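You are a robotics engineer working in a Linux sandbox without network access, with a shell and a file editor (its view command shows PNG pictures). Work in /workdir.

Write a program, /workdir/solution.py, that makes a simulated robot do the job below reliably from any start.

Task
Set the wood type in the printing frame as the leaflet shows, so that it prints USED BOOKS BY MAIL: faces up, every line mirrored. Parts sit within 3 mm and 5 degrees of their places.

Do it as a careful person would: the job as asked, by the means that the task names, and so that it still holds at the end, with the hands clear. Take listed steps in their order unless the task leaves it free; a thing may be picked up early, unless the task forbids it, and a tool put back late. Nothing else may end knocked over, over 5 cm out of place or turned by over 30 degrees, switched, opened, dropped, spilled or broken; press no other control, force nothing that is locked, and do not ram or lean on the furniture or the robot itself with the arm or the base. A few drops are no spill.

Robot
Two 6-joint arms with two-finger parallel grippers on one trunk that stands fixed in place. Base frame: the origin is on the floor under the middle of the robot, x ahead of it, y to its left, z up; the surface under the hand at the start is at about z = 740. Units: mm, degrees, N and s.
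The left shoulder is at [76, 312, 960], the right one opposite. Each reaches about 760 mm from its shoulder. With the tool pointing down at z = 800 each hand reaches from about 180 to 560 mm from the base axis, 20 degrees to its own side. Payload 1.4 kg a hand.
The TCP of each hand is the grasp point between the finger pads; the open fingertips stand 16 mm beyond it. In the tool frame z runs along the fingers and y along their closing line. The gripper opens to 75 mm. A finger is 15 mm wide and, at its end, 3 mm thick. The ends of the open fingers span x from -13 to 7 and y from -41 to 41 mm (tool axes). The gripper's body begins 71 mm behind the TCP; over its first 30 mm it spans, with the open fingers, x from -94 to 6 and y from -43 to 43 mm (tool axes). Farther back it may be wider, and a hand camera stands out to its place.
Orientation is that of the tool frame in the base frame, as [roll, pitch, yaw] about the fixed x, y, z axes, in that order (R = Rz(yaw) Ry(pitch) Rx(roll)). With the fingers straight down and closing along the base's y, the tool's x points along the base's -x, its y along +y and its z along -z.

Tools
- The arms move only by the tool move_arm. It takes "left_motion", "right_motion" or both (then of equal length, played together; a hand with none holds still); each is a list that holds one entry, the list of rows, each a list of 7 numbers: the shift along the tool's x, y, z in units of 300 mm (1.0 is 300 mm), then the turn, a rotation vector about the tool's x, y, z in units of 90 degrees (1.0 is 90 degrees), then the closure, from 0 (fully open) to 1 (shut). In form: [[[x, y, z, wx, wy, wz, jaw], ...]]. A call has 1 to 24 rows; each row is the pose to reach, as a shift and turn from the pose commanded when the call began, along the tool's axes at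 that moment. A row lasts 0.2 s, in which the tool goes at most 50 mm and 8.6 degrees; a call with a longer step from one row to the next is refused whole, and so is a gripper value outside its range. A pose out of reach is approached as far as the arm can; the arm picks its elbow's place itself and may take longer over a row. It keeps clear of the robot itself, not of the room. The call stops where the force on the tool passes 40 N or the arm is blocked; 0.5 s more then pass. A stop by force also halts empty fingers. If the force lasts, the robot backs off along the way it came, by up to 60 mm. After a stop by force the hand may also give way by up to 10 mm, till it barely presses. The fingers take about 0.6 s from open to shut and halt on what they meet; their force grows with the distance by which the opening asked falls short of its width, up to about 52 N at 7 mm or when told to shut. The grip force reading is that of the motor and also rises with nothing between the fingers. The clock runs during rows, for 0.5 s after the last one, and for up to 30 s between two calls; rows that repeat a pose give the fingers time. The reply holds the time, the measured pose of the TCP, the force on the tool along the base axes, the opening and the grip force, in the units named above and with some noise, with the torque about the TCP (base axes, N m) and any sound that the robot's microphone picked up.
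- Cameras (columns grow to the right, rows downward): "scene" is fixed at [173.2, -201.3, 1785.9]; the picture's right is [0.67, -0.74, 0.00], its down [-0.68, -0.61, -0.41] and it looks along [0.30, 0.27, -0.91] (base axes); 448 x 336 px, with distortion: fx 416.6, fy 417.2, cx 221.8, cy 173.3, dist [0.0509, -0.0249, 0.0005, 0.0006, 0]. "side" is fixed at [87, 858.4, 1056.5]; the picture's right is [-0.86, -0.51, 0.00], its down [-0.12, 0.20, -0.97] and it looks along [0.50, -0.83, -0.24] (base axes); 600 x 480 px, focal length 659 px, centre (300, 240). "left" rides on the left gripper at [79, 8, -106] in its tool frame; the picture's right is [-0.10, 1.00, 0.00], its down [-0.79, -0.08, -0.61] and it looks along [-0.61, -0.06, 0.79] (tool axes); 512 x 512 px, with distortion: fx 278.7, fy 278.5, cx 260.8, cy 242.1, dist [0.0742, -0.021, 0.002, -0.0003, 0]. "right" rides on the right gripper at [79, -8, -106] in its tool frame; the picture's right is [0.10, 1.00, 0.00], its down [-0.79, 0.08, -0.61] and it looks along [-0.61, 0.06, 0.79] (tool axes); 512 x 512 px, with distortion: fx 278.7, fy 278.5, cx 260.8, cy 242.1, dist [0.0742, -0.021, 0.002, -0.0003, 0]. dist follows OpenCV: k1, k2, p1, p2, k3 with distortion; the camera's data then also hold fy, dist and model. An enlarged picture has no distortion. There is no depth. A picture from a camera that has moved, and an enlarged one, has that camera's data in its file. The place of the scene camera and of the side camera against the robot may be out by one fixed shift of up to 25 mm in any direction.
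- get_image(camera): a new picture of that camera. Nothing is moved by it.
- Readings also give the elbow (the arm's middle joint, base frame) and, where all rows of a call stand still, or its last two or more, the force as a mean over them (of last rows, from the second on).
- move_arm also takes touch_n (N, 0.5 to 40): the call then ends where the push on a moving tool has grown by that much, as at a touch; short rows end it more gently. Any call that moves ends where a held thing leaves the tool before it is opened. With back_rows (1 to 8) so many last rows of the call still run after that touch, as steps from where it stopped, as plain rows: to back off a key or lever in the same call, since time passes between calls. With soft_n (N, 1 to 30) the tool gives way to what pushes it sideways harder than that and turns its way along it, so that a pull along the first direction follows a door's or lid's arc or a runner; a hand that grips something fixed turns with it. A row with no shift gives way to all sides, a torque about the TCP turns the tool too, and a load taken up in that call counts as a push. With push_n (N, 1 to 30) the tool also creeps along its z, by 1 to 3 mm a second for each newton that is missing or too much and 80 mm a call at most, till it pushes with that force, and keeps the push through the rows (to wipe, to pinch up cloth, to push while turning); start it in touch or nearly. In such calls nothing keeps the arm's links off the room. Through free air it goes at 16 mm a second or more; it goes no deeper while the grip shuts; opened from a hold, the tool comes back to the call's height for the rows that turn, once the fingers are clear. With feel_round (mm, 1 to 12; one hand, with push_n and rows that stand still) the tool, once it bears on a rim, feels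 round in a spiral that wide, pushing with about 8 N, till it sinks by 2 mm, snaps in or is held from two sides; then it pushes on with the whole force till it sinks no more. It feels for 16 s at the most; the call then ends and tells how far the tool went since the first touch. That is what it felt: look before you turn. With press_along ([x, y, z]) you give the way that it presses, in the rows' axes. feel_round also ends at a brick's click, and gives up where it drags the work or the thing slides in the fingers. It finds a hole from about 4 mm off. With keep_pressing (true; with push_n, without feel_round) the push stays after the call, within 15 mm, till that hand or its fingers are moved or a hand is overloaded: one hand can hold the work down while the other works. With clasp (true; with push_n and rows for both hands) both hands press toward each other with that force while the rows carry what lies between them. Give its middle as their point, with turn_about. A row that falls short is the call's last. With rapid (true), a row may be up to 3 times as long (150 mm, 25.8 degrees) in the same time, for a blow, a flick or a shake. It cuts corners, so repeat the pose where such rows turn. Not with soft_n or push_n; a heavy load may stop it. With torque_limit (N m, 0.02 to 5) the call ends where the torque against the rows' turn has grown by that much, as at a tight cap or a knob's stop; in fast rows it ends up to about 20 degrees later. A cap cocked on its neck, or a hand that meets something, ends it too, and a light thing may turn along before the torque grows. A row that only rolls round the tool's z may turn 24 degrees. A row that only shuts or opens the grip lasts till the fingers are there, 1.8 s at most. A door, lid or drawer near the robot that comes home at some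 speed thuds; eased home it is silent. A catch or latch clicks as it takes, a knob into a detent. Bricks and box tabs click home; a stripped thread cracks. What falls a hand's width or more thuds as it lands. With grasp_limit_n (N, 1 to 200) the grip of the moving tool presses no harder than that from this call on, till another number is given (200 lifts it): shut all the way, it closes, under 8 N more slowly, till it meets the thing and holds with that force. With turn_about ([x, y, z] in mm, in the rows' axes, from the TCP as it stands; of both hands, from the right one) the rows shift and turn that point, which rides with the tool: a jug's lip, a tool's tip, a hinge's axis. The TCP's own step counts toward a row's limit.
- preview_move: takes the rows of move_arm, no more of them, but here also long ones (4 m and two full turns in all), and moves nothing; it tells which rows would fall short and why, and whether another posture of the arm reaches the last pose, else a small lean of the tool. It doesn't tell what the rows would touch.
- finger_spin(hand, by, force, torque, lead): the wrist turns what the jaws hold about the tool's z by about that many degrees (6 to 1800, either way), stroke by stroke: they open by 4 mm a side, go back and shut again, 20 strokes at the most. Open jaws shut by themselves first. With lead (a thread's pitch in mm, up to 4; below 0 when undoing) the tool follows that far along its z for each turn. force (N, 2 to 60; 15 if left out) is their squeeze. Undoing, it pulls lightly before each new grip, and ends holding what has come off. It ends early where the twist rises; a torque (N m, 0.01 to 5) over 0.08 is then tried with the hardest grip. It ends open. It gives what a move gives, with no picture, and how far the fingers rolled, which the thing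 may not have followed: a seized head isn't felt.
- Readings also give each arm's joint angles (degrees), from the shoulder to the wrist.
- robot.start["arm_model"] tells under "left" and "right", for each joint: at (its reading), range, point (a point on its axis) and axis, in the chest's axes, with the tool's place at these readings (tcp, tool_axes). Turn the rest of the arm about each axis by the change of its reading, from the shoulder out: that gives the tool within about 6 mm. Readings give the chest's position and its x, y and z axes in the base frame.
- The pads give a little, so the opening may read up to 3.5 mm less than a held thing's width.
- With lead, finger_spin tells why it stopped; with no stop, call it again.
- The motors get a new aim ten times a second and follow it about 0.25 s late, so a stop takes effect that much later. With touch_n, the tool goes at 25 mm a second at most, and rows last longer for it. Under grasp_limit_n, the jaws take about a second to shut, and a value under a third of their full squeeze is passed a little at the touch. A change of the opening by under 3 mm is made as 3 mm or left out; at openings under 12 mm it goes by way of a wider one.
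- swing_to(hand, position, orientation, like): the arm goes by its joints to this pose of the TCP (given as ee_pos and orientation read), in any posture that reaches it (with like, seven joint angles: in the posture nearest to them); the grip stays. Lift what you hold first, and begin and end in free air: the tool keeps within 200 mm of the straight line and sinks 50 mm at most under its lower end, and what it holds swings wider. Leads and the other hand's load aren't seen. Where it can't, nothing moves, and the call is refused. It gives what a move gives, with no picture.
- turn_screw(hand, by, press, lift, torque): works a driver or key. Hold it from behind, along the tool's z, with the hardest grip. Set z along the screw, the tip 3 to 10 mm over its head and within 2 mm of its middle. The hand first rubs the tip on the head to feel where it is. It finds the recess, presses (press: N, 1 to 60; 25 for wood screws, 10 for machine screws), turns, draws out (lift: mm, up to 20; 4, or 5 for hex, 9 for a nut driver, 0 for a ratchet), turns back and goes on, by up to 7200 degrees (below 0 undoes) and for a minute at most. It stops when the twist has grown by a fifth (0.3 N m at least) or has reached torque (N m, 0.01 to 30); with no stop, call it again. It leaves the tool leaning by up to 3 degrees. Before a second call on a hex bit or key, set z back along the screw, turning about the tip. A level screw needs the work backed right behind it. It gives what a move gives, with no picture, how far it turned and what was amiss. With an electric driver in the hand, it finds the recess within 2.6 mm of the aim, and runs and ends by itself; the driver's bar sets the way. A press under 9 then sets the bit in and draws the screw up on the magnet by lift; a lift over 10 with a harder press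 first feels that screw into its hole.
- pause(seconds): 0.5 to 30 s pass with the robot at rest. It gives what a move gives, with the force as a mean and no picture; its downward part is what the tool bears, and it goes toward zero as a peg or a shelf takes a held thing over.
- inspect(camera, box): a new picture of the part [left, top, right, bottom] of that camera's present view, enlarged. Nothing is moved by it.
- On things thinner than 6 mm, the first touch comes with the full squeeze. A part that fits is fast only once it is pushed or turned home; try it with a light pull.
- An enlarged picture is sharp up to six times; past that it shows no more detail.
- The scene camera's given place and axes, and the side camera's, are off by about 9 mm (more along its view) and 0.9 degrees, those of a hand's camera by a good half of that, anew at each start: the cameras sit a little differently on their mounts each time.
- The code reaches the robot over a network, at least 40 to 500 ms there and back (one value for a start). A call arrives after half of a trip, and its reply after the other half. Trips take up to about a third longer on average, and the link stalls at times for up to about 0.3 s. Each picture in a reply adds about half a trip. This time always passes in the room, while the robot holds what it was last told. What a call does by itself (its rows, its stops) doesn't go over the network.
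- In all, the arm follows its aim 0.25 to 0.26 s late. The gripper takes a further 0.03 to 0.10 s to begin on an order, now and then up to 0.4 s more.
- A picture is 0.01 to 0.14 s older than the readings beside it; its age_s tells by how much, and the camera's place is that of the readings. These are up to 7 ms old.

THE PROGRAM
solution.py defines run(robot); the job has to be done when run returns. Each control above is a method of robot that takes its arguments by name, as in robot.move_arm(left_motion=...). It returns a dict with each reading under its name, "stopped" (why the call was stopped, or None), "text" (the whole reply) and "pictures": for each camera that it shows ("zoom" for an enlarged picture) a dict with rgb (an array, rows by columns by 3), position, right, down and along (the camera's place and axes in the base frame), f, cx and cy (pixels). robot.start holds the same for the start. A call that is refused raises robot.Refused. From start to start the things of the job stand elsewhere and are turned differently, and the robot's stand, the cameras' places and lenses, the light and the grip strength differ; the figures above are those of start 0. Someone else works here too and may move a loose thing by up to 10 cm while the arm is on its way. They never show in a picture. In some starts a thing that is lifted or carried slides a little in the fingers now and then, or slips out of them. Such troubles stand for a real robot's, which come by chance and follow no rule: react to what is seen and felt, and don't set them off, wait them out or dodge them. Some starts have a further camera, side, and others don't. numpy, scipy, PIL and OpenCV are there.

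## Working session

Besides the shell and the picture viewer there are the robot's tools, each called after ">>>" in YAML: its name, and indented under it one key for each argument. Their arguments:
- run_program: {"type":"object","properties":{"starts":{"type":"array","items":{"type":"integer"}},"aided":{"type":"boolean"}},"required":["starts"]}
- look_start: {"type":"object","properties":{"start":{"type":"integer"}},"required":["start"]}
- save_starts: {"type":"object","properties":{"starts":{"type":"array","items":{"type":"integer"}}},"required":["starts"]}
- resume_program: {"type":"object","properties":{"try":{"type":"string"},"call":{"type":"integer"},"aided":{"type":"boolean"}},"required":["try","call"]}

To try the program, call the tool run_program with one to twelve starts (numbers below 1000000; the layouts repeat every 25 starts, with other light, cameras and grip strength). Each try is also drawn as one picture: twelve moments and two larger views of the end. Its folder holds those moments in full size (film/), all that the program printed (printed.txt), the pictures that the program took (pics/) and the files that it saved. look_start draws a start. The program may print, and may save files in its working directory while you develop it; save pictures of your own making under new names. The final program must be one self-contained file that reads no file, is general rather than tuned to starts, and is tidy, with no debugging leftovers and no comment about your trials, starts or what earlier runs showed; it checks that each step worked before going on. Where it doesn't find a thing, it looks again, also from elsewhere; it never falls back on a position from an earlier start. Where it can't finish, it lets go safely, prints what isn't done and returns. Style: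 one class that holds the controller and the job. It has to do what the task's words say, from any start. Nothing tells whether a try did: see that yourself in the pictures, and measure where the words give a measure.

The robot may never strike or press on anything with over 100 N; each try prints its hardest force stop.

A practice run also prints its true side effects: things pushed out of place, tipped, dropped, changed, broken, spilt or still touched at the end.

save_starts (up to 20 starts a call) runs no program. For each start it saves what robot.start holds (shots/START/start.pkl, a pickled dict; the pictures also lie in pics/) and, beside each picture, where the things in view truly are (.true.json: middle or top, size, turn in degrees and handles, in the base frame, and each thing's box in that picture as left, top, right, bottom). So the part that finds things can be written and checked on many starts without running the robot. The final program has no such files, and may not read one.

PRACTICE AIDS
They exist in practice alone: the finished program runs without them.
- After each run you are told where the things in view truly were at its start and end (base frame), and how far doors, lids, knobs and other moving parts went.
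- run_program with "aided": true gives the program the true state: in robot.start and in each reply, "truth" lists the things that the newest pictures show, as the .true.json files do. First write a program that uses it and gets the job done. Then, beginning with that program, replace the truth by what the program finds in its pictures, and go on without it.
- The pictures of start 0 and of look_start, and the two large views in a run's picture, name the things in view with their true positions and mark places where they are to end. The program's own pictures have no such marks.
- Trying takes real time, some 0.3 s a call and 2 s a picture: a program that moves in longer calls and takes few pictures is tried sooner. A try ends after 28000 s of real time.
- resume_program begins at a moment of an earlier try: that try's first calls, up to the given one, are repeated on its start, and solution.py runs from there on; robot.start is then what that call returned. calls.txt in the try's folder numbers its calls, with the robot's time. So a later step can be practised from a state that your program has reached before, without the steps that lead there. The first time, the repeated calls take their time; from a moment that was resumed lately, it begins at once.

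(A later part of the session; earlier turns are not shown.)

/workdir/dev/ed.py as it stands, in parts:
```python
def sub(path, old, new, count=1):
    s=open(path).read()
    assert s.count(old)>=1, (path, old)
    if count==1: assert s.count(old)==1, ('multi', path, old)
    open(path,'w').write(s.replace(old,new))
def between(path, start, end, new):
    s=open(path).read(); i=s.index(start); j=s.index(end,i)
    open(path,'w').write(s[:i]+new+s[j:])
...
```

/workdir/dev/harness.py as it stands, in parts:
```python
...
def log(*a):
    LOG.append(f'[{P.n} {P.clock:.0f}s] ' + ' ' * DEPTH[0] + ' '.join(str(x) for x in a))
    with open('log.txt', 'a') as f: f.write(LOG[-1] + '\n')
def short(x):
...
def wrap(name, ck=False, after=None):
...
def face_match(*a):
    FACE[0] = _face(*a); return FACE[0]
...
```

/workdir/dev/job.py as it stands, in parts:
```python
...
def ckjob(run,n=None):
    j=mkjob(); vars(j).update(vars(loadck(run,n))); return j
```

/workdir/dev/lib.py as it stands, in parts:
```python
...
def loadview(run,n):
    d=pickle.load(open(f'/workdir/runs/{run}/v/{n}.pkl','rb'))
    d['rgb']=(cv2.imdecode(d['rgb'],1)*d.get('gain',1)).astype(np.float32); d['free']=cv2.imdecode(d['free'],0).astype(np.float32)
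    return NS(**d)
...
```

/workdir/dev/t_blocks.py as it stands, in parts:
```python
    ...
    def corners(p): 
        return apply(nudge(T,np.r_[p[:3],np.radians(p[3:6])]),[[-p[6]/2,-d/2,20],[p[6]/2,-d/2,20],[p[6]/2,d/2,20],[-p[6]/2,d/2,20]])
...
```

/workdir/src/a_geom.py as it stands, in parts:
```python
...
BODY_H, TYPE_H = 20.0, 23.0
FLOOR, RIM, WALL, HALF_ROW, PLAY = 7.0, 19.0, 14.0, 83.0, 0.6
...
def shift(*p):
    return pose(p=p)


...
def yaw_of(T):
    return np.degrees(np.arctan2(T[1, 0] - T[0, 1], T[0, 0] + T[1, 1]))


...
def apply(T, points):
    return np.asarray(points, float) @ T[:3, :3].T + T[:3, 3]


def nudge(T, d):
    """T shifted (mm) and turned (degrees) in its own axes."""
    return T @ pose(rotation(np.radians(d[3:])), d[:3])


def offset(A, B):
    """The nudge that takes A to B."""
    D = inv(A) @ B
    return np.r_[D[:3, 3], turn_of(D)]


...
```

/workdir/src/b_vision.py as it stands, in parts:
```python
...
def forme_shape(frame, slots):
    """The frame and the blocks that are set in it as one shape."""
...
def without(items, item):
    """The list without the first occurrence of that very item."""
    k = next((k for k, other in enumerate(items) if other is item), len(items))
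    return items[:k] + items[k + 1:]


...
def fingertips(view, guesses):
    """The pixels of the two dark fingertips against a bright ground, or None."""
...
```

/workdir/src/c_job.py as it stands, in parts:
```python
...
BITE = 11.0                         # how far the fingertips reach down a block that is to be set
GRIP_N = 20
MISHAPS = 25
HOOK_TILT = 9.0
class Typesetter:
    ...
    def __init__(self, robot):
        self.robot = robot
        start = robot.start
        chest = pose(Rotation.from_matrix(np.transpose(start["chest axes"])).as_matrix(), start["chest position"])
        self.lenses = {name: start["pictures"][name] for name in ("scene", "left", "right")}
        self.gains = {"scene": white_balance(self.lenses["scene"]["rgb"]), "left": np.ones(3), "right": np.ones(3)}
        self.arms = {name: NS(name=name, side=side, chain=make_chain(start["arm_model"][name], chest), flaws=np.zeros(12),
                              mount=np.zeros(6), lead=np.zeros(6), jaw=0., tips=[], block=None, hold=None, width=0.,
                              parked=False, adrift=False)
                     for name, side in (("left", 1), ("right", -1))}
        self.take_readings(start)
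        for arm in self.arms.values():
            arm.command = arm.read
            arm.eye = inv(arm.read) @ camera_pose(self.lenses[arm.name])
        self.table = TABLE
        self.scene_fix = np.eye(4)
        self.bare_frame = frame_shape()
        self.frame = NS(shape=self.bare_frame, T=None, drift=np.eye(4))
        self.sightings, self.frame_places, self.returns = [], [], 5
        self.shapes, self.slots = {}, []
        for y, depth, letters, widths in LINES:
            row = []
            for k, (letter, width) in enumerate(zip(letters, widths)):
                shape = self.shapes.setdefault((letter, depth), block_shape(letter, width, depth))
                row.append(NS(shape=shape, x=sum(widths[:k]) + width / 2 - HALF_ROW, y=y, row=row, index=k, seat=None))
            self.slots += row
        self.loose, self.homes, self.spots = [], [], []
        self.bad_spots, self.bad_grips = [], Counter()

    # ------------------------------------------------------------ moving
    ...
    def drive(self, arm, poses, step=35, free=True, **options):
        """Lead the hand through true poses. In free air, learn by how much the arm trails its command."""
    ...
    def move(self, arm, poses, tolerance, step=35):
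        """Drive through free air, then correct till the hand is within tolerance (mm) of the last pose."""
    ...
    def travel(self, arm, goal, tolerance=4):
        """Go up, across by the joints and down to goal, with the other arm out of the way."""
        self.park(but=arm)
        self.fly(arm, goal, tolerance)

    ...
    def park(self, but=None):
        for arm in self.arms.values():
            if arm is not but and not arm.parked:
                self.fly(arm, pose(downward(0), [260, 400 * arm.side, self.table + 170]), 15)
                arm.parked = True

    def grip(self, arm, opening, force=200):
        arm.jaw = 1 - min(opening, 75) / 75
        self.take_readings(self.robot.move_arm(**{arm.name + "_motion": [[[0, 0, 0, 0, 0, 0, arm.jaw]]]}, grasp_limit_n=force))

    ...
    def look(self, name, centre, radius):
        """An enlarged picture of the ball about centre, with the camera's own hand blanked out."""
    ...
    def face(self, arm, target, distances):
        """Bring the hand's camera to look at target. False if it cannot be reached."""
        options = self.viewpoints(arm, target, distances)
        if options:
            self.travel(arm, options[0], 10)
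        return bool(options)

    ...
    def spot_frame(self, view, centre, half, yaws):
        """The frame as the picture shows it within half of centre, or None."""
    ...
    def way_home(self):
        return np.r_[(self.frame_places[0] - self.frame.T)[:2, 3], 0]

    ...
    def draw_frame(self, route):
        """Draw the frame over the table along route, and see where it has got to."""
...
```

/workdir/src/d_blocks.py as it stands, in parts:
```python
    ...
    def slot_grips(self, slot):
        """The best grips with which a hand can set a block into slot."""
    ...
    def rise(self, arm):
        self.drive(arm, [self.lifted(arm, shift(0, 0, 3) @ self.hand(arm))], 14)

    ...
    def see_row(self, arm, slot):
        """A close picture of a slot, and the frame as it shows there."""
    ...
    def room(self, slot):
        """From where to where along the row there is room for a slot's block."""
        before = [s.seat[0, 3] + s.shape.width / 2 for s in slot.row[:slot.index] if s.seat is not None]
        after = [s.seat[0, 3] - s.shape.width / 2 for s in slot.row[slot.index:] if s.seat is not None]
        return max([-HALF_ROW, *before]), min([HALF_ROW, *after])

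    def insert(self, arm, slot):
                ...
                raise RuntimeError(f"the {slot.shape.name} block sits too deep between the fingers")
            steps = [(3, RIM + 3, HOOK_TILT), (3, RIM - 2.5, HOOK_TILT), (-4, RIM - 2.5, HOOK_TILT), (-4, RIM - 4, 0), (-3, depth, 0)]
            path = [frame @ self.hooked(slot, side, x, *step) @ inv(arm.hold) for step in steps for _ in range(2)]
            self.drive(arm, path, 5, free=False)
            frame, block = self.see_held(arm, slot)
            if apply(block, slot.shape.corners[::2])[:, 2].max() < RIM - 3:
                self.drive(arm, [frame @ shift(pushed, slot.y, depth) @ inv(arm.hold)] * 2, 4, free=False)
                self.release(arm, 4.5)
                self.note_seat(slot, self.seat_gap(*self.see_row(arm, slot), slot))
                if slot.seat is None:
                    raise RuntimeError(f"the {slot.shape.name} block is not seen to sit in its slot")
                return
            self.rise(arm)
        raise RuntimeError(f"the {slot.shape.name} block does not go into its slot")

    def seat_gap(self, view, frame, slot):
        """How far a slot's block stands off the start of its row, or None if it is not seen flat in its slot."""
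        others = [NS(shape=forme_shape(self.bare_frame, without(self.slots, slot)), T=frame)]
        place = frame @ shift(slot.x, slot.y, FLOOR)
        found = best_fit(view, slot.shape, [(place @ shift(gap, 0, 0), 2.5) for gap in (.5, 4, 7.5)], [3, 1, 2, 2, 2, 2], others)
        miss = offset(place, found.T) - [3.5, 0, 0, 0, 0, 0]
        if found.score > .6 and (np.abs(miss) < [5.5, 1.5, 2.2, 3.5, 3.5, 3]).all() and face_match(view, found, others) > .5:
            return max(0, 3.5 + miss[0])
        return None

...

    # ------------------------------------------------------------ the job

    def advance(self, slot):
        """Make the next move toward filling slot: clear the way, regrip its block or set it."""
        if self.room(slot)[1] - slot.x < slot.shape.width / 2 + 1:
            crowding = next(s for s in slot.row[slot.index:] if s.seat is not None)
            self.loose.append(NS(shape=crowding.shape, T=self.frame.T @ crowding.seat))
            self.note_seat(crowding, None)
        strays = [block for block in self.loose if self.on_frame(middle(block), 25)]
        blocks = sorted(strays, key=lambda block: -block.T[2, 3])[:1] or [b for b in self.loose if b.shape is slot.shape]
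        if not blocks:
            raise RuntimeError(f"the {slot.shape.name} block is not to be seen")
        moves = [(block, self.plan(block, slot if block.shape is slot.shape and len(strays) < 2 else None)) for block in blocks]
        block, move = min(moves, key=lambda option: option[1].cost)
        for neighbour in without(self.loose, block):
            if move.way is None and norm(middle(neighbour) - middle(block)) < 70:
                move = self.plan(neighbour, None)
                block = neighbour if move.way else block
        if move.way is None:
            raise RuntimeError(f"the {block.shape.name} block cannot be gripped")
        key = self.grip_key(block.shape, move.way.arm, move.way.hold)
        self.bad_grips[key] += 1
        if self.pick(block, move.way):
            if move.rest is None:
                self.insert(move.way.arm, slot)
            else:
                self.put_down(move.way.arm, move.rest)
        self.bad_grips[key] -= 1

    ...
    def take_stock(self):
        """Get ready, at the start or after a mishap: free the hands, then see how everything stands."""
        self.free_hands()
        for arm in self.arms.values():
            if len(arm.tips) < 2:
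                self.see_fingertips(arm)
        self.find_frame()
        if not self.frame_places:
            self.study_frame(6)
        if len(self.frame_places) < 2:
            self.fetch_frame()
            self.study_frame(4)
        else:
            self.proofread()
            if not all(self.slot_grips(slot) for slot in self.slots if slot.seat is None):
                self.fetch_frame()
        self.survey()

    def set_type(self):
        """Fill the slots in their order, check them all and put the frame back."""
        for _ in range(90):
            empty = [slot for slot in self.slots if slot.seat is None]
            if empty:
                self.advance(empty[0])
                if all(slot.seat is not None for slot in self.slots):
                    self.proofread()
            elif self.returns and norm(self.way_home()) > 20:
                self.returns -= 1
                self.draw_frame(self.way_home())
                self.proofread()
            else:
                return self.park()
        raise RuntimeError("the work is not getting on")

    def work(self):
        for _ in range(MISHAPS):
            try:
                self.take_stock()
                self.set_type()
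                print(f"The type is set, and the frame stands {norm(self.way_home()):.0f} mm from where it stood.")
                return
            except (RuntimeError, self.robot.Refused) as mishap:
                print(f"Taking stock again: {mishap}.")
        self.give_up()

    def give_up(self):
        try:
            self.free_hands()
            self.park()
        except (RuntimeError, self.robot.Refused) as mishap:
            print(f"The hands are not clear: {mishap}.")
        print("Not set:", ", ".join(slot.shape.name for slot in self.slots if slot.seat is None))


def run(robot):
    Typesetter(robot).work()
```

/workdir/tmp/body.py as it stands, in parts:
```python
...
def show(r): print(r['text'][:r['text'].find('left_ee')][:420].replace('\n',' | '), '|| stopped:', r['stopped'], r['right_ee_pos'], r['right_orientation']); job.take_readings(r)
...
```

```bash
cd /workdir && cat dev/harness.py dev/build.sh dev/ed.py dev/job.py dev/lib.py; ls runs; ls dev
```

```text
# ======================= development harness =======================
import gzip, pickle, time, os, traceback, functools
np.set_printoptions(precision=1, suppress=True, linewidth=220)
class Proxy:
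    def __init__(s, r, n=0):
        s.r = r; s.n = n; s.start = r.start; s.Refused = r.Refused; s.last = r.start; s.clock = 0; s.truth = None
    def __getattr__(s, k):
        f = getattr(s.r, k)
        def call(**a):
            out = f(**a); s.n += 1
            if out.get('truth'): s.truth = out['truth']
            if 'left_ee_pos' in out: s.last = out; s.clock = out.get('clock', 0)
            if out.get('stopped'): log('   STOP', out['stopped'])
            if 'short by' in out.get('text','') and k=='move_arm': log('   SHORT', [l for l in out['text'].split('\n') if 'short by' in l])
            return out
        return call
P = None; DEPTH = [0]; VIEWS = []; T0 = time.time(); LOG = []
def log(*a):
    LOG.append(f'[{P.n} {P.clock:.0f}s] ' + ' ' * DEPTH[0] + ' '.join(str(x) for x in a))
    with open('log.txt', 'a') as f: f.write(LOG[-1] + '\n')
def short(x):
    if isinstance(x, np.ndarray) and x.shape == (4, 4): return f'<{x[:3,3]} y{yaw_of(x):.1f} t{tilt_of(x):.1f}>' if x[2,2] > -.5 else f'<{x[:3,3]} ty{yaw_of(x@pose(downward(0))):.1f} t{180-tilt_of(x):.1f}>'
    if isinstance(x, NS):
        if hasattr(x, 'chain'): return x.name
        if hasattr(x, 'rgb'): return 'view'
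        if hasattr(x, 'letter'): return x.name
        if hasattr(x, 'row'): return f'slot({x.shape.name},{x.x:.0f},{x.y:.0f})'
        return '{' + ' '.join(f'{k}={short(v)}' for k, v in vars(x).items() if k not in ('info', 'rank') and not (k == 'shape' and not hasattr(v, 'letter'))) + '}'
    if isinstance(x, (list, tuple)): return '[' + ','.join(short(y) for y in x[:4]) + (',..]' if len(x) > 4 else ']')
    if isinstance(x, (float, np.floating)): return f'{x:.2f}'
    return str(x)
def checkpoint(self, name):
    pickle.dump({k: v for k, v in vars(self).items() if k != 'robot'}, f := gzip.open(f'ck_{P.n}.pkl', 'wb', 1)); f.close(); log('CK', name)
def wrap(name, ck=False, after=None):
    if not hasattr(Typesetter, name): return
    f = getattr(Typesetter, name)
    @functools.wraps(f)
    def g(self, *a, **k):
        if ck: checkpoint(self, name)
        at = len(LOG); log(name, *map(short, a)) if not after else None; DEPTH[0] += 1
        try:
            out = f(self, *a, **k)
        except Exception as e:
            log('!!', name, repr(e)); raise
        finally:
            DEPTH[0] -= 1
        if after: after(self, out, *a, **k)
        elif out is not None: log(' ->', short(out))
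        return out
    setattr(Typesetter, name, g)
def after_drive(self, out, arm, poses, *a, **k):
    H = self.hand(arm)
    log('drive', arm.name, len(poses), short(poses[-1]), 'miss', H[:3, 3] - poses[-1][:3, 3], turn_of(H @ inv(poses[-1])), 'lead', arm.lead, 'F', P.last[arm.name + '_wrist_force'], 'w', arm.opening)
def after_look(self, view, name, *a):
    view.n = P.n; view.fits = []; view.gain = self.gains[name]; view.name = name; VIEWS.append(view); flush(); log('look', name, *map(short, a), 'f', round(view.f))
def flush(all=False):
    while len(VIEWS) > (0 if all else 3):
        v = VIEWS.pop(0)
        os.makedirs('v', exist_ok=True)
        d = dict(vars(v)); d['rgb'] = cv2.imencode('.jpg', np.clip(v.rgb / v.gain + .5, 0, 255).astype(np.uint8), [1, 98, cv2.IMWRITE_JPEG_SAMPLING_FACTOR, cv2.IMWRITE_JPEG_SAMPLING_FACTOR_444])[1]; d['free'] = cv2.imencode('.png', v.free.astype(np.uint8))[1]
        pickle.dump(d, open(f'v/{v.n}.pkl', 'wb'))
_fit = fit
def fit(view, shape, T, *a, **k):
    out = _fit(view, shape, T, *a, **k)
    if hasattr(view, 'fits'): view.fits.append((getattr(shape, 'letter', None), getattr(shape, 'depth', None), T, out.T, out.score)); view.last = (a[:2], [(getattr(o.shape, 'letter', None), getattr(o.shape, 'depth', None), o.T) for o in (a[2] if len(a) > 2 else ())])
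    return out
def after_cal(self, out):
    log('calibrate', 'table', round(self.table, 1), [short(T) for T in self.frame_places], len(self.sightings))
    for a in self.arms.values(): log('   ', a.name, a.flaws, a.mount)
wrap('drive', after=after_drive); wrap('look', after=after_look); wrap('calibrate', after=after_cal)
wrap('grip', after=lambda self, out, arm, *a: log('grip', arm.name, a, arm.opening, P.last[arm.name + '_gripper_force']))
for n_ in ('fetch_frame', 'study_frame', 'advance', 'survey', 'proofread', 'insert', 'take_stock'): wrap(n_, ck=True)
for n_ in 'see_fingertips find_frame spot_frame align_scene frame_grip draw_frame refind_frame plan pick put_down sight scan release free_hands align look_into'.split(): wrap(n_)
def after_hold(self, out, arm, view, others): log('hold', offset(pose(np.round(arm.hold[:3, :3])), arm.hold), 'score', round(max(f[4] for f in view.fits if f[0] is not None), 2), len(view.fits))
wrap('measure_hold', after=after_hold)
wrap('see_row', after=lambda self, out, *a: log('row', offset(self.frame.T, out[1]), round(max(f[4] for f in out[0].fits), 2), len(out[0].fits)))
wrap('see_held', after=lambda self, out, arm, slot: log('held', offset(shift(slot.x, slot.y, FLOOR), out[1])))
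def after_seat(self, out, view, frame, slot):
    f = max([f for f in view.fits[-2:] if f[0] == slot.shape.letter], key=lambda f: f[4]); log('seat', short(slot), short(out), offset(frame @ shift(slot.x, slot.y, FLOOR), f[3]), round(f[4], 2), 'face', round(FACE[0], 2))
wrap('seat_gap', after=after_seat)
_face = face_match; FACE = [0]
def face_match(*a):
    FACE[0] = _face(*a); return FACE[0]
_ident = Typesetter.identify
def identify(self, view, point, tipped, least):
    n = len(self.loose); k = len(view.fits); _ident(self, view, point, tipped, least)
    log('identify', point, short(self.loose[-1]) if len(self.loose) > n else None, [(f[0], f[1], round(yaw_of(f[3])), round(float(f[4]), 2)) for f in view.fits[k:]])
Typesetter.identify = identify
def run(robot):
    global P
    P = Proxy(robot, RESUME[1] if RESUME else 0)
    if RESUME:
        job = Typesetter.__new__(Typesetter); vars(job).update(pickle.load((gzip.open if open(fn := f'{RESUME[0]}/ck_{RESUME[1]}.pkl', 'rb').read(1) == b'\x1f' else open)(fn, 'rb'))); job.robot = P; upgrade(job)
    else:
        job = Typesetter(P)
    try:
        dev_main(job)
    except Exception:
        print(traceback.format_exc()[-900:]); log(traceback.format_exc())
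    checkpoint(job, 'end'); flush(True)
    print('set', sum(s.seat is not None for s in job.slots), 'real', round(time.time() - T0), 's; calls', P.n, '; mishaps', sum('!!' in l for l in LOG))

def upgrade(job):
    for a in job.arms.values(): vars(a).setdefault('adrift', False)
    for key, shape in job.shapes.items():
        vars(shape).update(vars(block_shape(shape.letter, shape.width, shape.depth)))
    job.bare_frame = frame_shape(); job.frame.shape = forme_shape(job.bare_frame, job.slots); vars(job.frame).setdefault('drift', np.eye(4))
    for k, v in dict(returns=5, homes=[], bad_spots=[], bad_grips=Counter()).items(): vars(job).setdefault(k, v)
    for k, v in vars(Typesetter(job.robot)).items() if 'pictures' in job.robot.start and len(job.robot.start['pictures']) > 2 else ():
        vars(job).setdefault(k, v)
#!/bin/bash
# build.sh [final | dev "python body" [run call]]
cd /workdir
cat src/a_geom.py src/b_vision.py src/c_job.py src/d_blocks.py > solution.py
if [ "$1" = dev ]; then
  cat dev/harness.py >> solution.py
  if [ -n "$3" ]; then echo "RESUME=('/workdir/runs/$3',$4)" >> solution.py; else echo "RESUME=None" >> solution.py; fi
  echo "def dev_main(job):" >> solution.py
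  echo "${2:-job.work()}" | sed 's/^/    /' >> solution.py
fi
python3 -c "import ast;ast.parse(open('solution.py').read())"
def sub(path, old, new, count=1):
    s=open(path).read()
    assert s.count(old)>=1, (path, old)
    if count==1: assert s.count(old)==1, ('multi', path, old)
    open(path,'w').write(s.replace(old,new))
def between(path, start, end, new):
    s=open(path).read(); i=s.index(start); j=s.index(end,i)
    open(path,'w').write(s[:i]+new+s[j:])
A,B,C,D=['/workdir/src/%s.py'%n for n in ('a_geom','b_vision','c_job','d_blocks')]
exec(open('/workdir/dev/lib.py').read())
exec(open('/workdir/src/c_job.py').read()+open('/workdir/src/d_blocks.py').read())
def mkjob(s=0):
    return Typesetter(NS(start=pickle.load(open(f'/workdir/shots/{s}/start.pkl','rb'))))
def ckjob(run,n=None):
    j=mkjob(); vars(j).update(vars(loadck(run,n))); return j
import sys,time,pickle,glob; sys.path.insert(0,'/workdir/dev')
for f in ('a_geom','b_vision'): exec(open(f'/workdir/src/{f}.py').read())
from sheet import sheet
np.set_printoptions(precision=2,suppress=True,linewidth=200)
def overlay(view, bodies, S=1.5, others=(), held=False):
    im=cv2.resize(np.clip(view.rgb*(.6+.4*view.free[...,None]),0,255).astype(np.uint8),None,fx=S,fy=S,interpolation=cv2.INTER_CUBIC)
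    for b in bodies:
        if b is None: continue
        e=visible_edges(view,b,[o for o in [*others,*bodies] if o is not b and o is not None],True)
        for u in project(view,apply(b.T,e.points)):
            cv2.circle(im,tuple(np.round(((u+.5)*S-.5)*16).astype(int).tolist()),14,(0,255,0),-1,shift=4)
    return im
def readT(r,h): return pose(Rotation.from_euler('xyz', r[h + '_orientation'], degrees=True).as_matrix(), r[h + '_ee_pos'])
SH={}
for y,d,ls,ws in LINES:
    for l,w in zip(ls,ws): SH[l,d]=block_shape(l,w,d)
def loadview(run,n):
    d=pickle.load(open(f'/workdir/runs/{run}/v/{n}.pkl','rb'))
    d['rgb']=(cv2.imdecode(d['rgb'],1)*d.get('gain',1)).astype(np.float32); d['free']=cv2.imdecode(d['free'],0).astype(np.float32)
    return NS(**d)
def loadck(run,n=None):
    if n is None: n=max(int(f.split('_')[-1][:-4]) for f in glob.glob(f'/workdir/runs/{run}/ck_*.pkl'))
    import gzip; fn=f'/workdir/runs/{run}/ck_{n}.pkl'
    return NS(**pickle.load((gzip.open if open(fn,'rb').read(1)==b'\x1f' else open)(fn,'rb')))
FR=frame_shape()
def shape_of(l,d): return FR if l is None else SH[l,d]

def found_overlay(view,b,others,S=2,held=True):
    im=cv2.resize(np.clip(view.rgb*1.3,0,255).astype(np.uint8),None,fx=S,fy=S,interpolation=cv2.INTER_CUBIC)
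    e=visible_edges(view,b,others,held); uv=project(view,apply(b.T,e.points)); way,w,plain=find_edges(view,uv,e,2)
    scale=view.f/norm(b.T[:3,3]-view.T[:3,3])
    for u,wa,ww,p in zip(uv,way,w,plain):
        col=(0,0,255) if p else (0,255,0) if abs(wa)<max(1,.35*scale) and ww>.25 else (255,255,0) if ww>.25 else (255,0,0)
        cv2.circle(im,tuple(np.round(((u+.5)*S-.5)*16).astype(int).tolist()),24,col,-1,shift=4)
    return im
002_start0
003_start1
004_start0
005_start0
006_start0
007_start0
008_start0
009_start0
010_start1
011_start1
012_start1
013_start1
014_start1
015_start1
016_start1
017_start1
018_start1
019_start0
019_start1
020_start0
020_start1
020_start2
020_start3
021_start3
022_start3
022_start4
022_start5
022_start6
022_start7
022_start8
023_start3
024_start3
025_start5
base.py
bench.py
build.sh
dbg.py
e1.py
e2.py
e3.py
e4.py
e5.py
ed.py
edges.py
ex.py
harness.py
job.py
lib.py
mis.py
mkbench.py
sheet.py
show.py
t1.py
t10.py
t11.py
t12.py
t13.py
t14.py
t15.py
t16.py
t17.py
t18.py
t19.py
t2.py
t20.py
t21.py
t22.py
t23.py
t24.py
t25.py
t26.py
t27.py
t28.py
t29.py
t3.py
t30.py
t31.py
t32.py
t33.py
t34.py
t35.py
t36.py
t37.py
t4.py
t5.py
t6.py
t7.py
t8.py
t9.py
t_blocks.py
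t_frame.py
t_geom.py
t_glyph.py
t_glyph2.py
t_kin.py
t_stick.py
vis.py
```

```bash
cd /workdir && cat > dev/t38.py <<'E'
import re,glob,numpy as np
np.set_printoptions(precision=2,suppress=True,linewidth=200)
rows=[]
for run in sorted(glob.glob('runs/02[02]_start*')):
    L=open(run+'/log.txt').read().split('\n'); cam=None
    for i,l in enumerate(L):
        m=re.search(r'look (\w+)',l)
        if m: cam=m.group(1); n=l.split()[0][1:]
        m=re.search(r'seat slot\((.*?),.*?\) (\S+) \[(.*?)\] (\S+) face (\S+)',l)
        if m and cam!='scene':
            v=np.array(m.group(3).split(),float)
            rows.append((run,n,m.group(1),m.group(2),v,float(m.group(4)),float(m.group(5))))
ok=np.array([r[4] for r in rows if r[3]!='None'])
print(len(ok),ok.mean(0),ok.std(0),np.percentile(ok,[1,5,95,99],axis=0),sep='\n')
for r in rows:
    if r[3]=='None' and r[5]>.55 or r[3]!='None' and (abs(r[4][2])>1.3 or abs(r[4][3:5]).max()>2): print(r[0][5:],*r[1:])
E
python3 dev/t38.py | head -70
python3 - <<'E'
import json,glob,numpy as np
for s in range(12):
    t=json.load(open(glob.glob(f'/workdir/shots/{s}/pics/*scene.true.json')[0]))
    t=t if isinstance(t,list) else t.get('things',t)
    if s==0: print([ (x.get('name')) for x in t])
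    print(s,[(x['name'][:12],np.round(x.get('middle',x.get('top'))).astype(int).tolist(),np.round(x['size']).astype(int).tolist(),round(x.get('turned',x.get('turn',0)))) for x in t if any(k in x['name'] for k in ('frame','tray','mat','case'))])
E
```

```text
210
[ 1.39 -0.08  0.3   0.05  0.02  0.08]
[2.7  0.24 0.46 0.32 0.41 0.34]
[[-0.2  -0.6  -0.7  -0.6  -1.09 -0.69]
 [ 0.1  -0.4  -0.4  -0.5  -0.6  -0.4 ]
 [ 3.65  0.3   1.1   0.7   0.7   0.75]
 [ 5.89  0.5   1.59  0.7   0.99  0.9 ]]
020_start0 514 L 1.08 [ 1.5 -0.7  1.5  1.  -0.4  0.2] 0.71 0.97
020_start0 637 M 1.87 [ 1.9  0.3  1.8 -0.1 -0.3  0.1] 0.84 0.87
020_start0 722 blank 1.50 [ 1.5 -0.3  1.5  0.3 -0.1 -0.3] 0.97 0.98
022_start4 414 large S 4.09 [ 4.1 -0.5  1.5  0.2 -0.1 -0.4] 0.88 0.86
022_start4 555 L 3.03 [ 3.2  0.1  1.6 -0.3 -0.3  0.1] 0.74 0.71
022_start5 446 L 1.60 [ 1.6 -0.2  1.4 -0.  -0.4  0.2] 0.92 0.84
022_start7 466 L None [ 3.  -1.   2.8 -0.2  0.3 -0.5] 1.0 0.8
022_start7 474 L 2.22 [ 2.2 -0.5  1.7  0.8 -0.9 -0.1] 1.0 0.87
['printing frame', 'star block', 'letter u block', 'letter s block', 'letter e block', 'letter d block', 'star block', 'large letter b block', 'large letter o block', 'large letter o block', 'large letter k block', 'large letter s block', 'letter b block', 'letter y block', 'blank block', 'letter m block']AttributeError: 'NoneType' object has no attribute 'rint'

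The above exception was the direct cause of the following exception:

Traceback (most recent call last):
  File "<stdin>", line 6, in <module>
TypeError: loop of ufunc does not support argument 0 of type NoneType which has no callable rint method
```

```bash
cd /workdir && cat dev/sheet.py && python3 - <<'E'
import sys,glob,cv2,numpy as np
ims=[cv2.resize(cv2.imread(glob.glob(f'/workdir/shots/{s}/pics/*scene.png')[0]),None,fx=1.0,fy=1.0) for s in range(12)]
cv2.imwrite('/workdir/tmp/show.png',np.vstack([np.hstack(ims[i:i+4]) for i in range(0,12,4)]))
E
```

```text
import sys,cv2,numpy as np,pickle
def sheet(ims,cols,out,size=None):
    H=max(i.shape[0] for i in ims); W=max(i.shape[1] for i in ims)
    if size: W,H=size
    rows=(len(ims)+cols-1)//cols
    S=np.zeros((rows*H,cols*W,3),np.uint8)
    for k,i in enumerate(ims):
        if i.ndim==2: i=np.dstack([i]*3)
        if size:
            f=min(W/i.shape[1],H/i.shape[0]); i=cv2.resize(i,None,fx=f,fy=f,interpolation=cv2.INTER_AREA if f<1 else cv2.INTER_LINEAR)[:H,:W]
        S[k//cols*H:k//cols*H+i.shape[0],k%cols*W:k%cols*W+i.shape[1]]=i
    cv2.imwrite(out,S[...,::-1])
if __name__=='__main__':
    L=pickle.load(open(sys.argv[1]+'/log.pkl','rb'))['log']
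    idx=eval(sys.argv[2]); cols=int(sys.argv[3])
    sheet([L[i]['pic']['rgb'] for i in idx],cols,'/workdir/tmp/a.png',eval(sys.argv[4]) if len(sys.argv)>4 else None)
```

View /workdir/tmp/show.png

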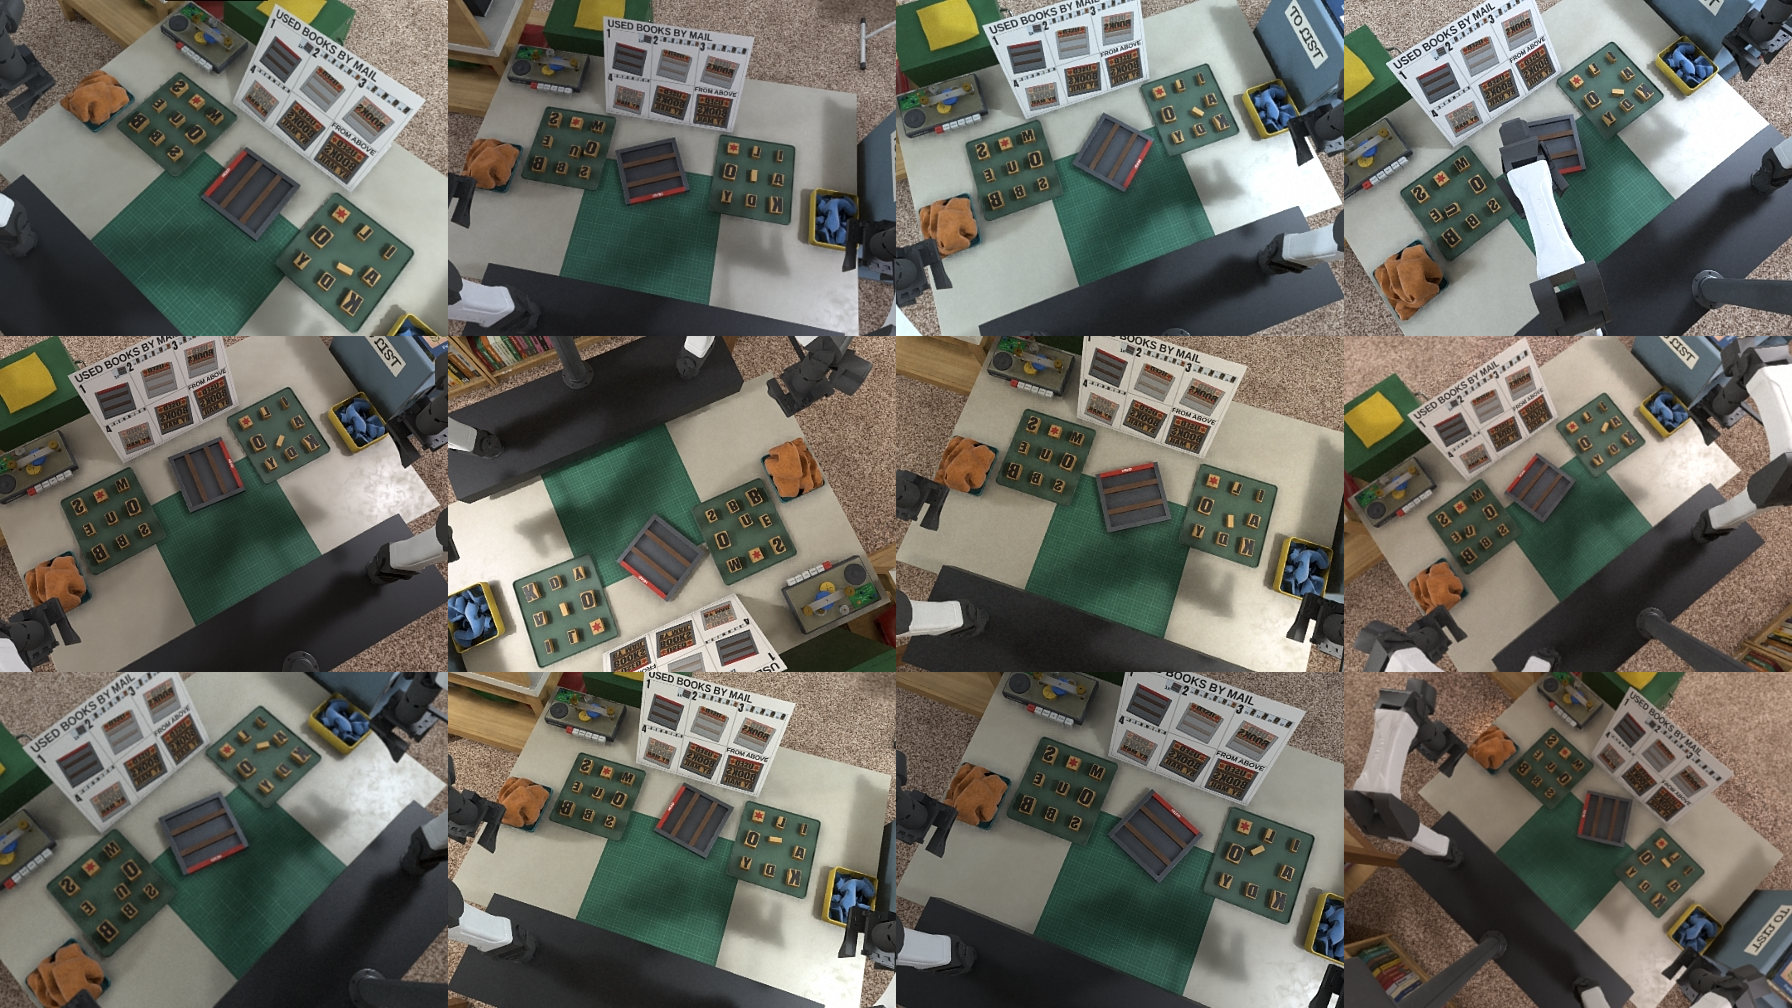

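```bash
cd /workdir && cp -r src tmp/src_025 && python3 - <<'E'
exec(open('dev/ed.py').read())
sub(D,'''                self.note_seat(slot, self.seat_gap(*self.see_row(arm, slot), slot))
                if slot.seat is None:
                    raise RuntimeError(f"the {slot.shape.name} block is not seen to sit in its slot")
                return
''','''                slot.presses = 0
                return self.confirm_seat(arm, slot)
''')
between(D,'    def seat_gap(self','    # ------------------------------------------------------------ the job','''    def press(self, slot):
        """Press a block that stands proud home with the fingertips."""
        ways = self.slot_grips(slot)
        if not ways:
            raise RuntimeError(f"the {slot.shape.name} block is out of reach")
        arm, touch = ways[0].arm, slot.seat @ shift(0, 0, BITE + TYPE_H - BODY_H) @ inv(ways[0].hold)
        slot.presses += 1
        self.grip(arm, slot.shape.depth - 14)
        self.travel(arm, shift(0, 0, 24) @ self.frame.T @ touch, 3)
        touch = self.see_row(arm, slot)[1] @ touch
        self.move(arm, [shift(0, 0, 12) @ touch], 1.5, 12)
        for depth in range(4, 29, 6):
            self.drive(arm, [shift(0, 0, -depth) @ touch], 8, free=False)
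            if arm.force[2] > PRESS_N:
                break
        self.drive(arm, [shift(0, 0, 3) @ touch], 10, free=False)
        self.grip(arm, slot.shape.depth + 9)
        self.rise(arm)
        self.confirm_seat(arm, slot)

    def seat_miss(self, view, frame, slot):
        """How far (mm, degrees) a slot's block is off its place, or None if it is not seen in its slot."""
        others = [NS(shape=forme_shape(self.bare_frame, without(self.slots, slot)), T=frame)]
        place = frame @ shift(slot.x, slot.y, FLOOR)
        guesses = [(place @ shift(gap, 0, rise), 2.5) for rise in (0, 4) for gap in (.5, 4, 7.5)]
        found = best_fit(view, slot.shape, guesses, [3, .6, 2, 2, 2, 2], others)
        miss = offset(place, found.T)
        inside = (np.abs(miss - [3.5, 0, 3, 0, 0, 0]) < [5.5, 2, 5.2, 10, 10, 3]).all()
        return miss if inside and found.score > .6 and face_match(view, found, others) > .5 else None

    def note_seat(self, slot, miss):
        """Note that a slot is empty (None), or by how much its block is off its place."""
        slot.seat, slot.proud = None, False
        if miss is not None:
            gap = max(0, miss[0])
            slot.seat = shift(slot.x + gap, slot.y, FLOOR)
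            slot.proud = apply(nudge(np.eye(4), miss), slot.shape.corners[::2])[:, 2].max() > 2 + .4 * slot.presses
            for earlier in slot.row[:slot.index]:
                if earlier.seat is not None:
                    earlier.seat[0, 3] = min(earlier.seat[0, 3], earlier.x + gap)
        self.frame.shape = forme_shape(self.bare_frame, self.slots)

    def confirm_seat(self, arm, slot):
        self.note_seat(slot, self.seat_miss(*self.see_row(arm, slot), slot))
        if slot.seat is None:
            raise RuntimeError(f"the {slot.shape.name} block is not seen to sit in its slot")

    def look_into(self, slot):
        """Check a slot with the hands' cameras, from one side after another."""
        place, miss = apply(self.frame.T, [slot.x, slot.y, RIM]), None
        for arm in sorted(self.arms.values(), key=lambda arm: (arm.parked, -arm.side * place[1])):
            if miss is None and self.face(arm, place, (220, 260)):
                miss = self.seat_miss(*self.see_row(arm, slot), slot)
        self.note_seat(slot, miss)

    def proofread(self):
        """Check all slots from above, and from close by those that do not look as expected."""
        self.park()
        view = self.look("scene", self.frame.T[:3, 3], 145)
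        found = self.spot_frame(view, self.frame.T[:3, 3], 15, [yaw_of(self.frame.T)])
        for slot in self.slots:
            miss = self.seat_miss(view, found.T, slot) if found else None
            shifted = miss is not None and slot.seat is not None and abs(slot.x + miss[0] - slot.seat[0, 3]) > 2
            if shifted or (miss is None) != (slot.seat is None):
                self.look_into(slot)

    def unseat(self, slot):
        """Count a slot's block among the loose ones again, so that it is taken out."""
        self.loose.append(NS(shape=slot.shape, T=self.frame.T @ slot.seat))
        self.note_seat(slot, None)

''')
sub(D,'''        """Make the next move toward filling slot: clear the way, regrip its block or set it."""
        if self.room(slot)[1] - slot.x < slot.shape.width / 2 + 1:
            crowding = next(s for s in slot.row[slot.index:] if s.seat is not None)
            self.loose.append(NS(shape=crowding.shape, T=self.frame.T @ crowding.seat))
            self.note_seat(crowding, None)
''','''        """Make the next move toward filling slot: clear the way, regrip its block, set it or press it home."""
        if slot.proud and slot.presses < 2:
            return self.press(slot)
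        if self.room(slot)[1] - slot.x < slot.shape.width / 2 + 1 or slot.proud:
            self.unseat(next(s for s in slot.row[slot.index:] if s.seat is not None))
''')
sub(D,'''            if not all(self.slot_grips(slot) for slot in self.slots if slot.seat is None):
''','''            if not all(self.slot_grips(slot) for slot in self.due()):
''')
between(D,'    def set_type(self','    def work(self','''    def set_type(self):
        """Fill the slots in their order, put the frame back and check every block from close by."""
        for _ in range(120):
            if self.due():
                self.advance(self.due()[0])
                if not self.due():
                    self.proofread()
            elif self.returns and norm(self.way_home()) > 20:
                self.returns, self.unchecked = self.returns - 1, list(self.slots)
                self.draw_frame(self.way_home())
            elif self.unchecked:
                self.look_into(self.unchecked[0])
                del self.unchecked[0]
            else:
                return self.park()
        raise RuntimeError("the work is not getting on")

''')
sub(D,'''    def advance(self, slot):''','''    def due(self):
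        return [slot for slot in self.slots if slot.seat is None or slot.proud]

    def advance(self, slot):''')
sub(D,'''for slot in self.slots if slot.seat is None))


def run''','''for slot in self.due()))


def run''')
sub(C,'''y=y, row=row, index=k, seat=None))
            self.slots += row
''','''y=y, row=row, index=k,
                              seat=None, proud=False, presses=0))
            self.slots += row
        self.unchecked = list(self.slots)
''')
sub(C,'GRIP_N = 20\n','GRIP_N, PRESS_N = 20, 11\n')
H='/workdir/dev/harness.py'
sub(H,'''    f = max([f for f in view.fits[-2:] if f[0] == slot.shape.letter], key=lambda f: f[4]); log('seat', short(slot), short(out), offset(frame @ shift(slot.x, slot.y, FLOOR), f[3]), round(f[4], 2), 'face', round(FACE[0], 2))
wrap('seat_gap', after=after_seat)''','''    f = BEST[0]; log('seat', short(slot), 'None' if out is None else 'ok', offset(frame @ shift(slot.x, slot.y, FLOOR), f.T), round(f.score, 2), 'face', round(FACE[0], 2))
wrap('seat_miss', after=after_seat)
_best = best_fit; BEST = [0]
def best_fit(*a, **k):
    BEST[0] = _best(*a, **k); return BEST[0]''')
sub(H,"align look_into'","align look_into press unseat'")
sub(H,'''    for key, shape in job.shapes.items():''','''    for s in job.slots: vars(s).setdefault('proud', False); vars(s).setdefault('presses', 0)
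    vars(job).setdefault('unchecked', list(job.slots))
    for key, shape in job.shapes.items():''')
E
grep -n "seat_gap" -r src dev/harness.py; grep -n "CK" runs/022_start6/log.txt | tail -32 | head -12;  grep -n "!!" runs/022_start6/log.txt | head -8
```

```text
2951:[1361 2152s] CK take_stock
2961:[1363 2152s]  CK proofread
2984:[1364 2152s]  CK survey
3088:[1427 2237s] CK advance
3091:[1427 2237s] CK take_stock
3101:[1429 2237s]  CK proofread
3124:[1430 2237s]  CK survey
3182:[1464 2288s] CK take_stock
3195:[1469 2292s]  CK proofread
3218:[1470 2292s]  CK survey
3332:[1532 2378s] CK advance
3335:[1532 2378s] CK take_stock
1451:[696 1227s]   !! drive RuntimeError('the left arm stopped: stopped in row 2 (left hand): the force on the tool passed its limit at 42 N (the readings are from after the stop); the commanded pose is now the measured one')
1454:[698 1231s]  !! draw_frame RuntimeError('the left arm stopped: stopped in row 2 (left hand): the force on the tool passed its limit at 42 N (the readings are from after the stop); the commanded pose is now the measured one')
1463:[702 1240s]   !! find_frame RuntimeError('the left hand is held up')
1464:[702 1240s]  !! take_stock RuntimeError('the left hand is held up')
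1473:[706 1246s]   !! find_frame RuntimeError('the left hand is held up')
1474:[706 1246s]  !! take_stock RuntimeError('the left hand is held up')
1483:[710 1253s]   !! find_frame RuntimeError('the left hand is held up')
1484:[710 1253s]  !! take_stock RuntimeError('the left hand is held up')
```

```bash
cd /workdir && for s in 6 7 8; do echo == $s; grep -n "CK take_stock\|!! take_stock\|!! advance" runs/022_start$s/log.txt | cut -c1-150 | head -22; done
```

```text
== 6
1:[0 0s] CK take_stock
1455:[698 1231s] CK take_stock
1464:[702 1240s]  !! take_stock RuntimeError('the left hand is held up')
1465:[702 1240s] CK take_stock
1474:[706 1246s]  !! take_stock RuntimeError('the left hand is held up')
1475:[706 1246s] CK take_stock
1484:[710 1253s]  !! take_stock RuntimeError('the left hand is held up')
1485:[710 1253s] CK take_stock
1513:[719 1277s]  !! take_stock RuntimeError('the left hand is held up')
1514:[719 1277s] CK take_stock
1523:[724 1288s]  !! take_stock RuntimeError('the left hand is held up')
1524:[724 1288s] CK take_stock
1581:[740 1313s]  !! take_stock RuntimeError('the left hand is held up')
1582:[740 1313s] CK take_stock
1724:[808 1402s]  !! advance RuntimeError('the U block is not to be seen')
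1725:[808 1402s] CK take_stock
1870:[875 1489s]  !! advance RuntimeError('the U block is not to be seen')
1871:[875 1489s] CK take_stock
2005:[938 1578s]  !! advance RuntimeError('the U block is not to be seen')
2006:[938 1578s] CK take_stock
2144:[1001 1664s]  !! advance RuntimeError('the U block is not to be seen')
2145:[1001 1664s] CK take_stock
== 7
1:[0 0s] CK take_stock
962:[466 797s]  !! advance RuntimeError('the L block is not seen to sit in its slot')
963:[466 797s] CK take_stock
1108:[517 891s]  !! advance RuntimeError('the A block is no longer where it lay')
1109:[517 891s] CK take_stock
1504:[685 1183s] CK take_stock
1542:[693 1208s]  !! take_stock RuntimeError('the right hand is held up')
1543:[693 1208s] CK take_stock
1552:[697 1216s]  !! take_stock RuntimeError('the right hand is held up')
1553:[697 1216s] CK take_stock
1562:[701 1223s]  !! take_stock RuntimeError('the right hand is held up')
1563:[701 1223s] CK take_stock
1572:[705 1229s]  !! take_stock RuntimeError('the right hand is held up')
1573:[705 1229s] CK take_stock
1582:[709 1236s]  !! take_stock RuntimeError('the right hand is held up')
1583:[709 1236s] CK take_stock
1742:[777 1344s]  !! advance RuntimeError('the left hand is held up')
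1743:[777 1344s] CK take_stock
1913:[840 1473s]  !! advance RuntimeError('the M block does not go into its slot')
1914:[840 1473s] CK take_stock
1976:[858 1507s]  !! advance RuntimeError('the right hand is held up')
1977:[858 1507s] CK take_stock
== 8
1:[0 0s] CK take_stock
1355:[653 1144s] CK take_stock
1465:[705 1253s]  !! take_stock RuntimeError('the right hand is held up')
1466:[705 1253s] CK take_stock
1553:[744 1307s]  !! take_stock RuntimeError('the right hand is held up')
1554:[744 1307s] CK take_stock
1642:[784 1363s]  !! take_stock RuntimeError('the right hand is held up')
1643:[784 1363s] CK take_stock
1733:[824 1420s]  !! take_stock RuntimeError('the right hand is held up')
1734:[824 1420s] CK take_stock
1822:[864 1477s]  !! take_stock RuntimeError('the right hand is held up')
1823:[864 1477s] CK take_stock
1912:[904 1535s]  !! take_stock RuntimeError('the right hand is held up')
1913:[904 1535s] CK take_stock
2002:[945 1593s]  !! take_stock RuntimeError('the right hand is held up')
2003:[945 1593s] CK take_stock
2090:[984 1651s]  !! take_stock RuntimeError('the right hand is held up')
2091:[984 1651s] CK take_stock
2179:[1024 1708s]  !! take_stock RuntimeError('the right hand is held up')
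2180:[1024 1708s] CK take_stock
2269:[1065 1764s]  !! take_stock RuntimeError('the right hand is held up')
2270:[1065 1764s] CK take_stock
```

```bash
cd /workdir && cat > dev/t39.py <<'E'
exec(open('/workdir/dev/job.py').read())
import re
for run in ('022_start6','022_start7','022_start8'):
    L=open(f'runs/{run}/log.txt').read().split('\n'); ck=None; seen=0
    for i,l in enumerate(L):
        m=re.search(r'CK ',l)
        if m: ck=int(l.split()[0][1:])
        m=re.search(r'look (\w+)',l)
        if m: cam=m.group(1); n=int(l.split()[0][1:])
        m=re.search(r'seat slot\((.*?),(.*?),(.*?)\) (\S+) \[(.*?)\] (\S+) face (\S+)',l)
        if m and cam!='scene' and m.group(4)=='None' and seen<6:
            seen+=1
            j=ckjob(run,ck); v=loadview(run,n)
            slot=min(j.slots,key=lambda s:abs(s.x-float(m.group(2)))+abs(s.y-float(m.group(3))))
            fr=max([f for f in v.fits if f[0] is None],key=lambda f:f[4])[3]
            out=j.seat_miss(v,fr,slot)
            print(run,n,m.group(1),m.group(5),m.group(6),'->',out, None if out is None else round(apply(nudge(np.eye(4), out), slot.shape.corners[::2])[:, 2].max(),1))
E
python3 dev/t39.py; grep -h "block" runs/022_start[678]/*.txt | grep -v "^\[" | head -5; ls runs/022_start6
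```

```text
022_start7 466 L  3.  -1.   2.8 -0.2  0.3 -0.5 1.0 -> [ 3.11 -0.77  3.02  0.39  0.32 -0.77] 3.2
022_start7 474 I  2.4  0.2  0.  -0.3 -0.3 -0.  0.17 -> None None
022_start7 474 A  7.5  0.2  0.  -0.3  0.  -0.  0.06 -> None None
022_start7 474 M  4.   0.1  0.  -0.2  0.  -0.  0.09 -> None None
022_start7 474 blank  7.5 -0.  -0.   0.  -0.  -0.  0.0 -> None None
022_start7 474 Y  3.9  0.1  0.  -0.1 -0.  -0.  0.04 -> None None
022_start8 662 D  3.2 -0.4  0.3  0.6 -0.2  0.1 0.13 -> None None
022_start8 666 D  3.4 -0.3  0.4  0.4 -0.1 -0.  0.21 -> None None
022_start8 666 E  4.2 -0.4  0.2  0.4  0.1 -0.4 0.26 -> None None
022_start8 670 E  4.   0.2 -0.1 -0.2 -0.  -0.8 0.18 -> None None
022_start8 674 E  4.3 -0.4  0.3  0.5  1.2 -0.2 0.33 -> None None
Taking stock again: the U block is not to be seen.
Taking stock again: the U block is not to be seen.
Taking stock again: the U block is not to be seen.
Taking stock again: the U block is not to be seen.
Taking stock again: the U block is not to be seen.
calls.txt
ck_0.pkl
ck_100.pkl
ck_1001.pkl
ck_1003.pkl
ck_1004.pkl
ck_1068.pkl
ck_1070.pkl
ck_1071.pkl
ck_110.pkl
ck_1104.pkl
ck_1109.pkl
ck_1110.pkl
ck_1171.pkl
ck_1173.pkl
ck_1174.pkl
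ck_1235.pkl
ck_1237.pkl
ck_1238.pkl
ck_124.pkl
ck_1297.pkl
ck_1299.pkl
ck_1300.pkl
ck_1361.pkl
ck_1363.pkl
ck_1364.pkl
ck_137.pkl
ck_1427.pkl
ck_1429.pkl
ck_1430.pkl
ck_1464.pkl
ck_1469.pkl
ck_1470.pkl
ck_151.pkl
ck_1532.pkl
ck_1534.pkl
ck_1535.pkl
ck_1600.pkl
ck_1602.pkl
ck_1603.pkl
ck_163.pkl
ck_1664.pkl
ck_1666.pkl
ck_1667.pkl
ck_1729.pkl
ck_1731.pkl
ck_1732.pkl
ck_1791.pkl
ck_1793.pkl
ck_1794.pkl
ck_180.pkl
ck_1857.pkl
ck_19.pkl
ck_191.pkl
ck_203.pkl
ck_210.pkl
ck_225.pkl
ck_233.pkl
ck_249.pkl
ck_269.pkl
ck_281.pkl
ck_298.pkl
ck_313.pkl
ck_320.pkl
ck_337.pkl
ck_351.pkl
ck_369.pkl
ck_380.pkl
ck_390.pkl
ck_399.pkl
ck_414.pkl
ck_424.pkl
ck_447.pkl
ck_464.pkl
ck_473.pkl
ck_486.pkl
ck_505.pkl
ck_513.pkl
ck_52.pkl
ck_525.pkl
ck_537.pkl
ck_554.pkl
ck_568.pkl
ck_576.pkl
ck_588.pkl
ck_598.pkl
ck_617.pkl
ck_629.pkl
ck_641.pkl
ck_650.pkl
ck_669.pkl
ck_678.pkl
ck_698.pkl
ck_702.pkl
ck_706.pkl
ck_710.pkl
ck_715.pkl
ck_719.pkl
ck_724.pkl
ck_729.pkl
ck_730.pkl
ck_740.pkl
ck_745.pkl
ck_746.pkl
ck_79.pkl
ck_808.pkl
ck_810.pkl
ck_811.pkl
ck_875.pkl
ck_877.pkl
ck_878.pkl
ck_938.pkl
ck_940.pkl
ck_941.pkl
film
film.png
log.txt
pics
printed.txt
solution.py
v
```

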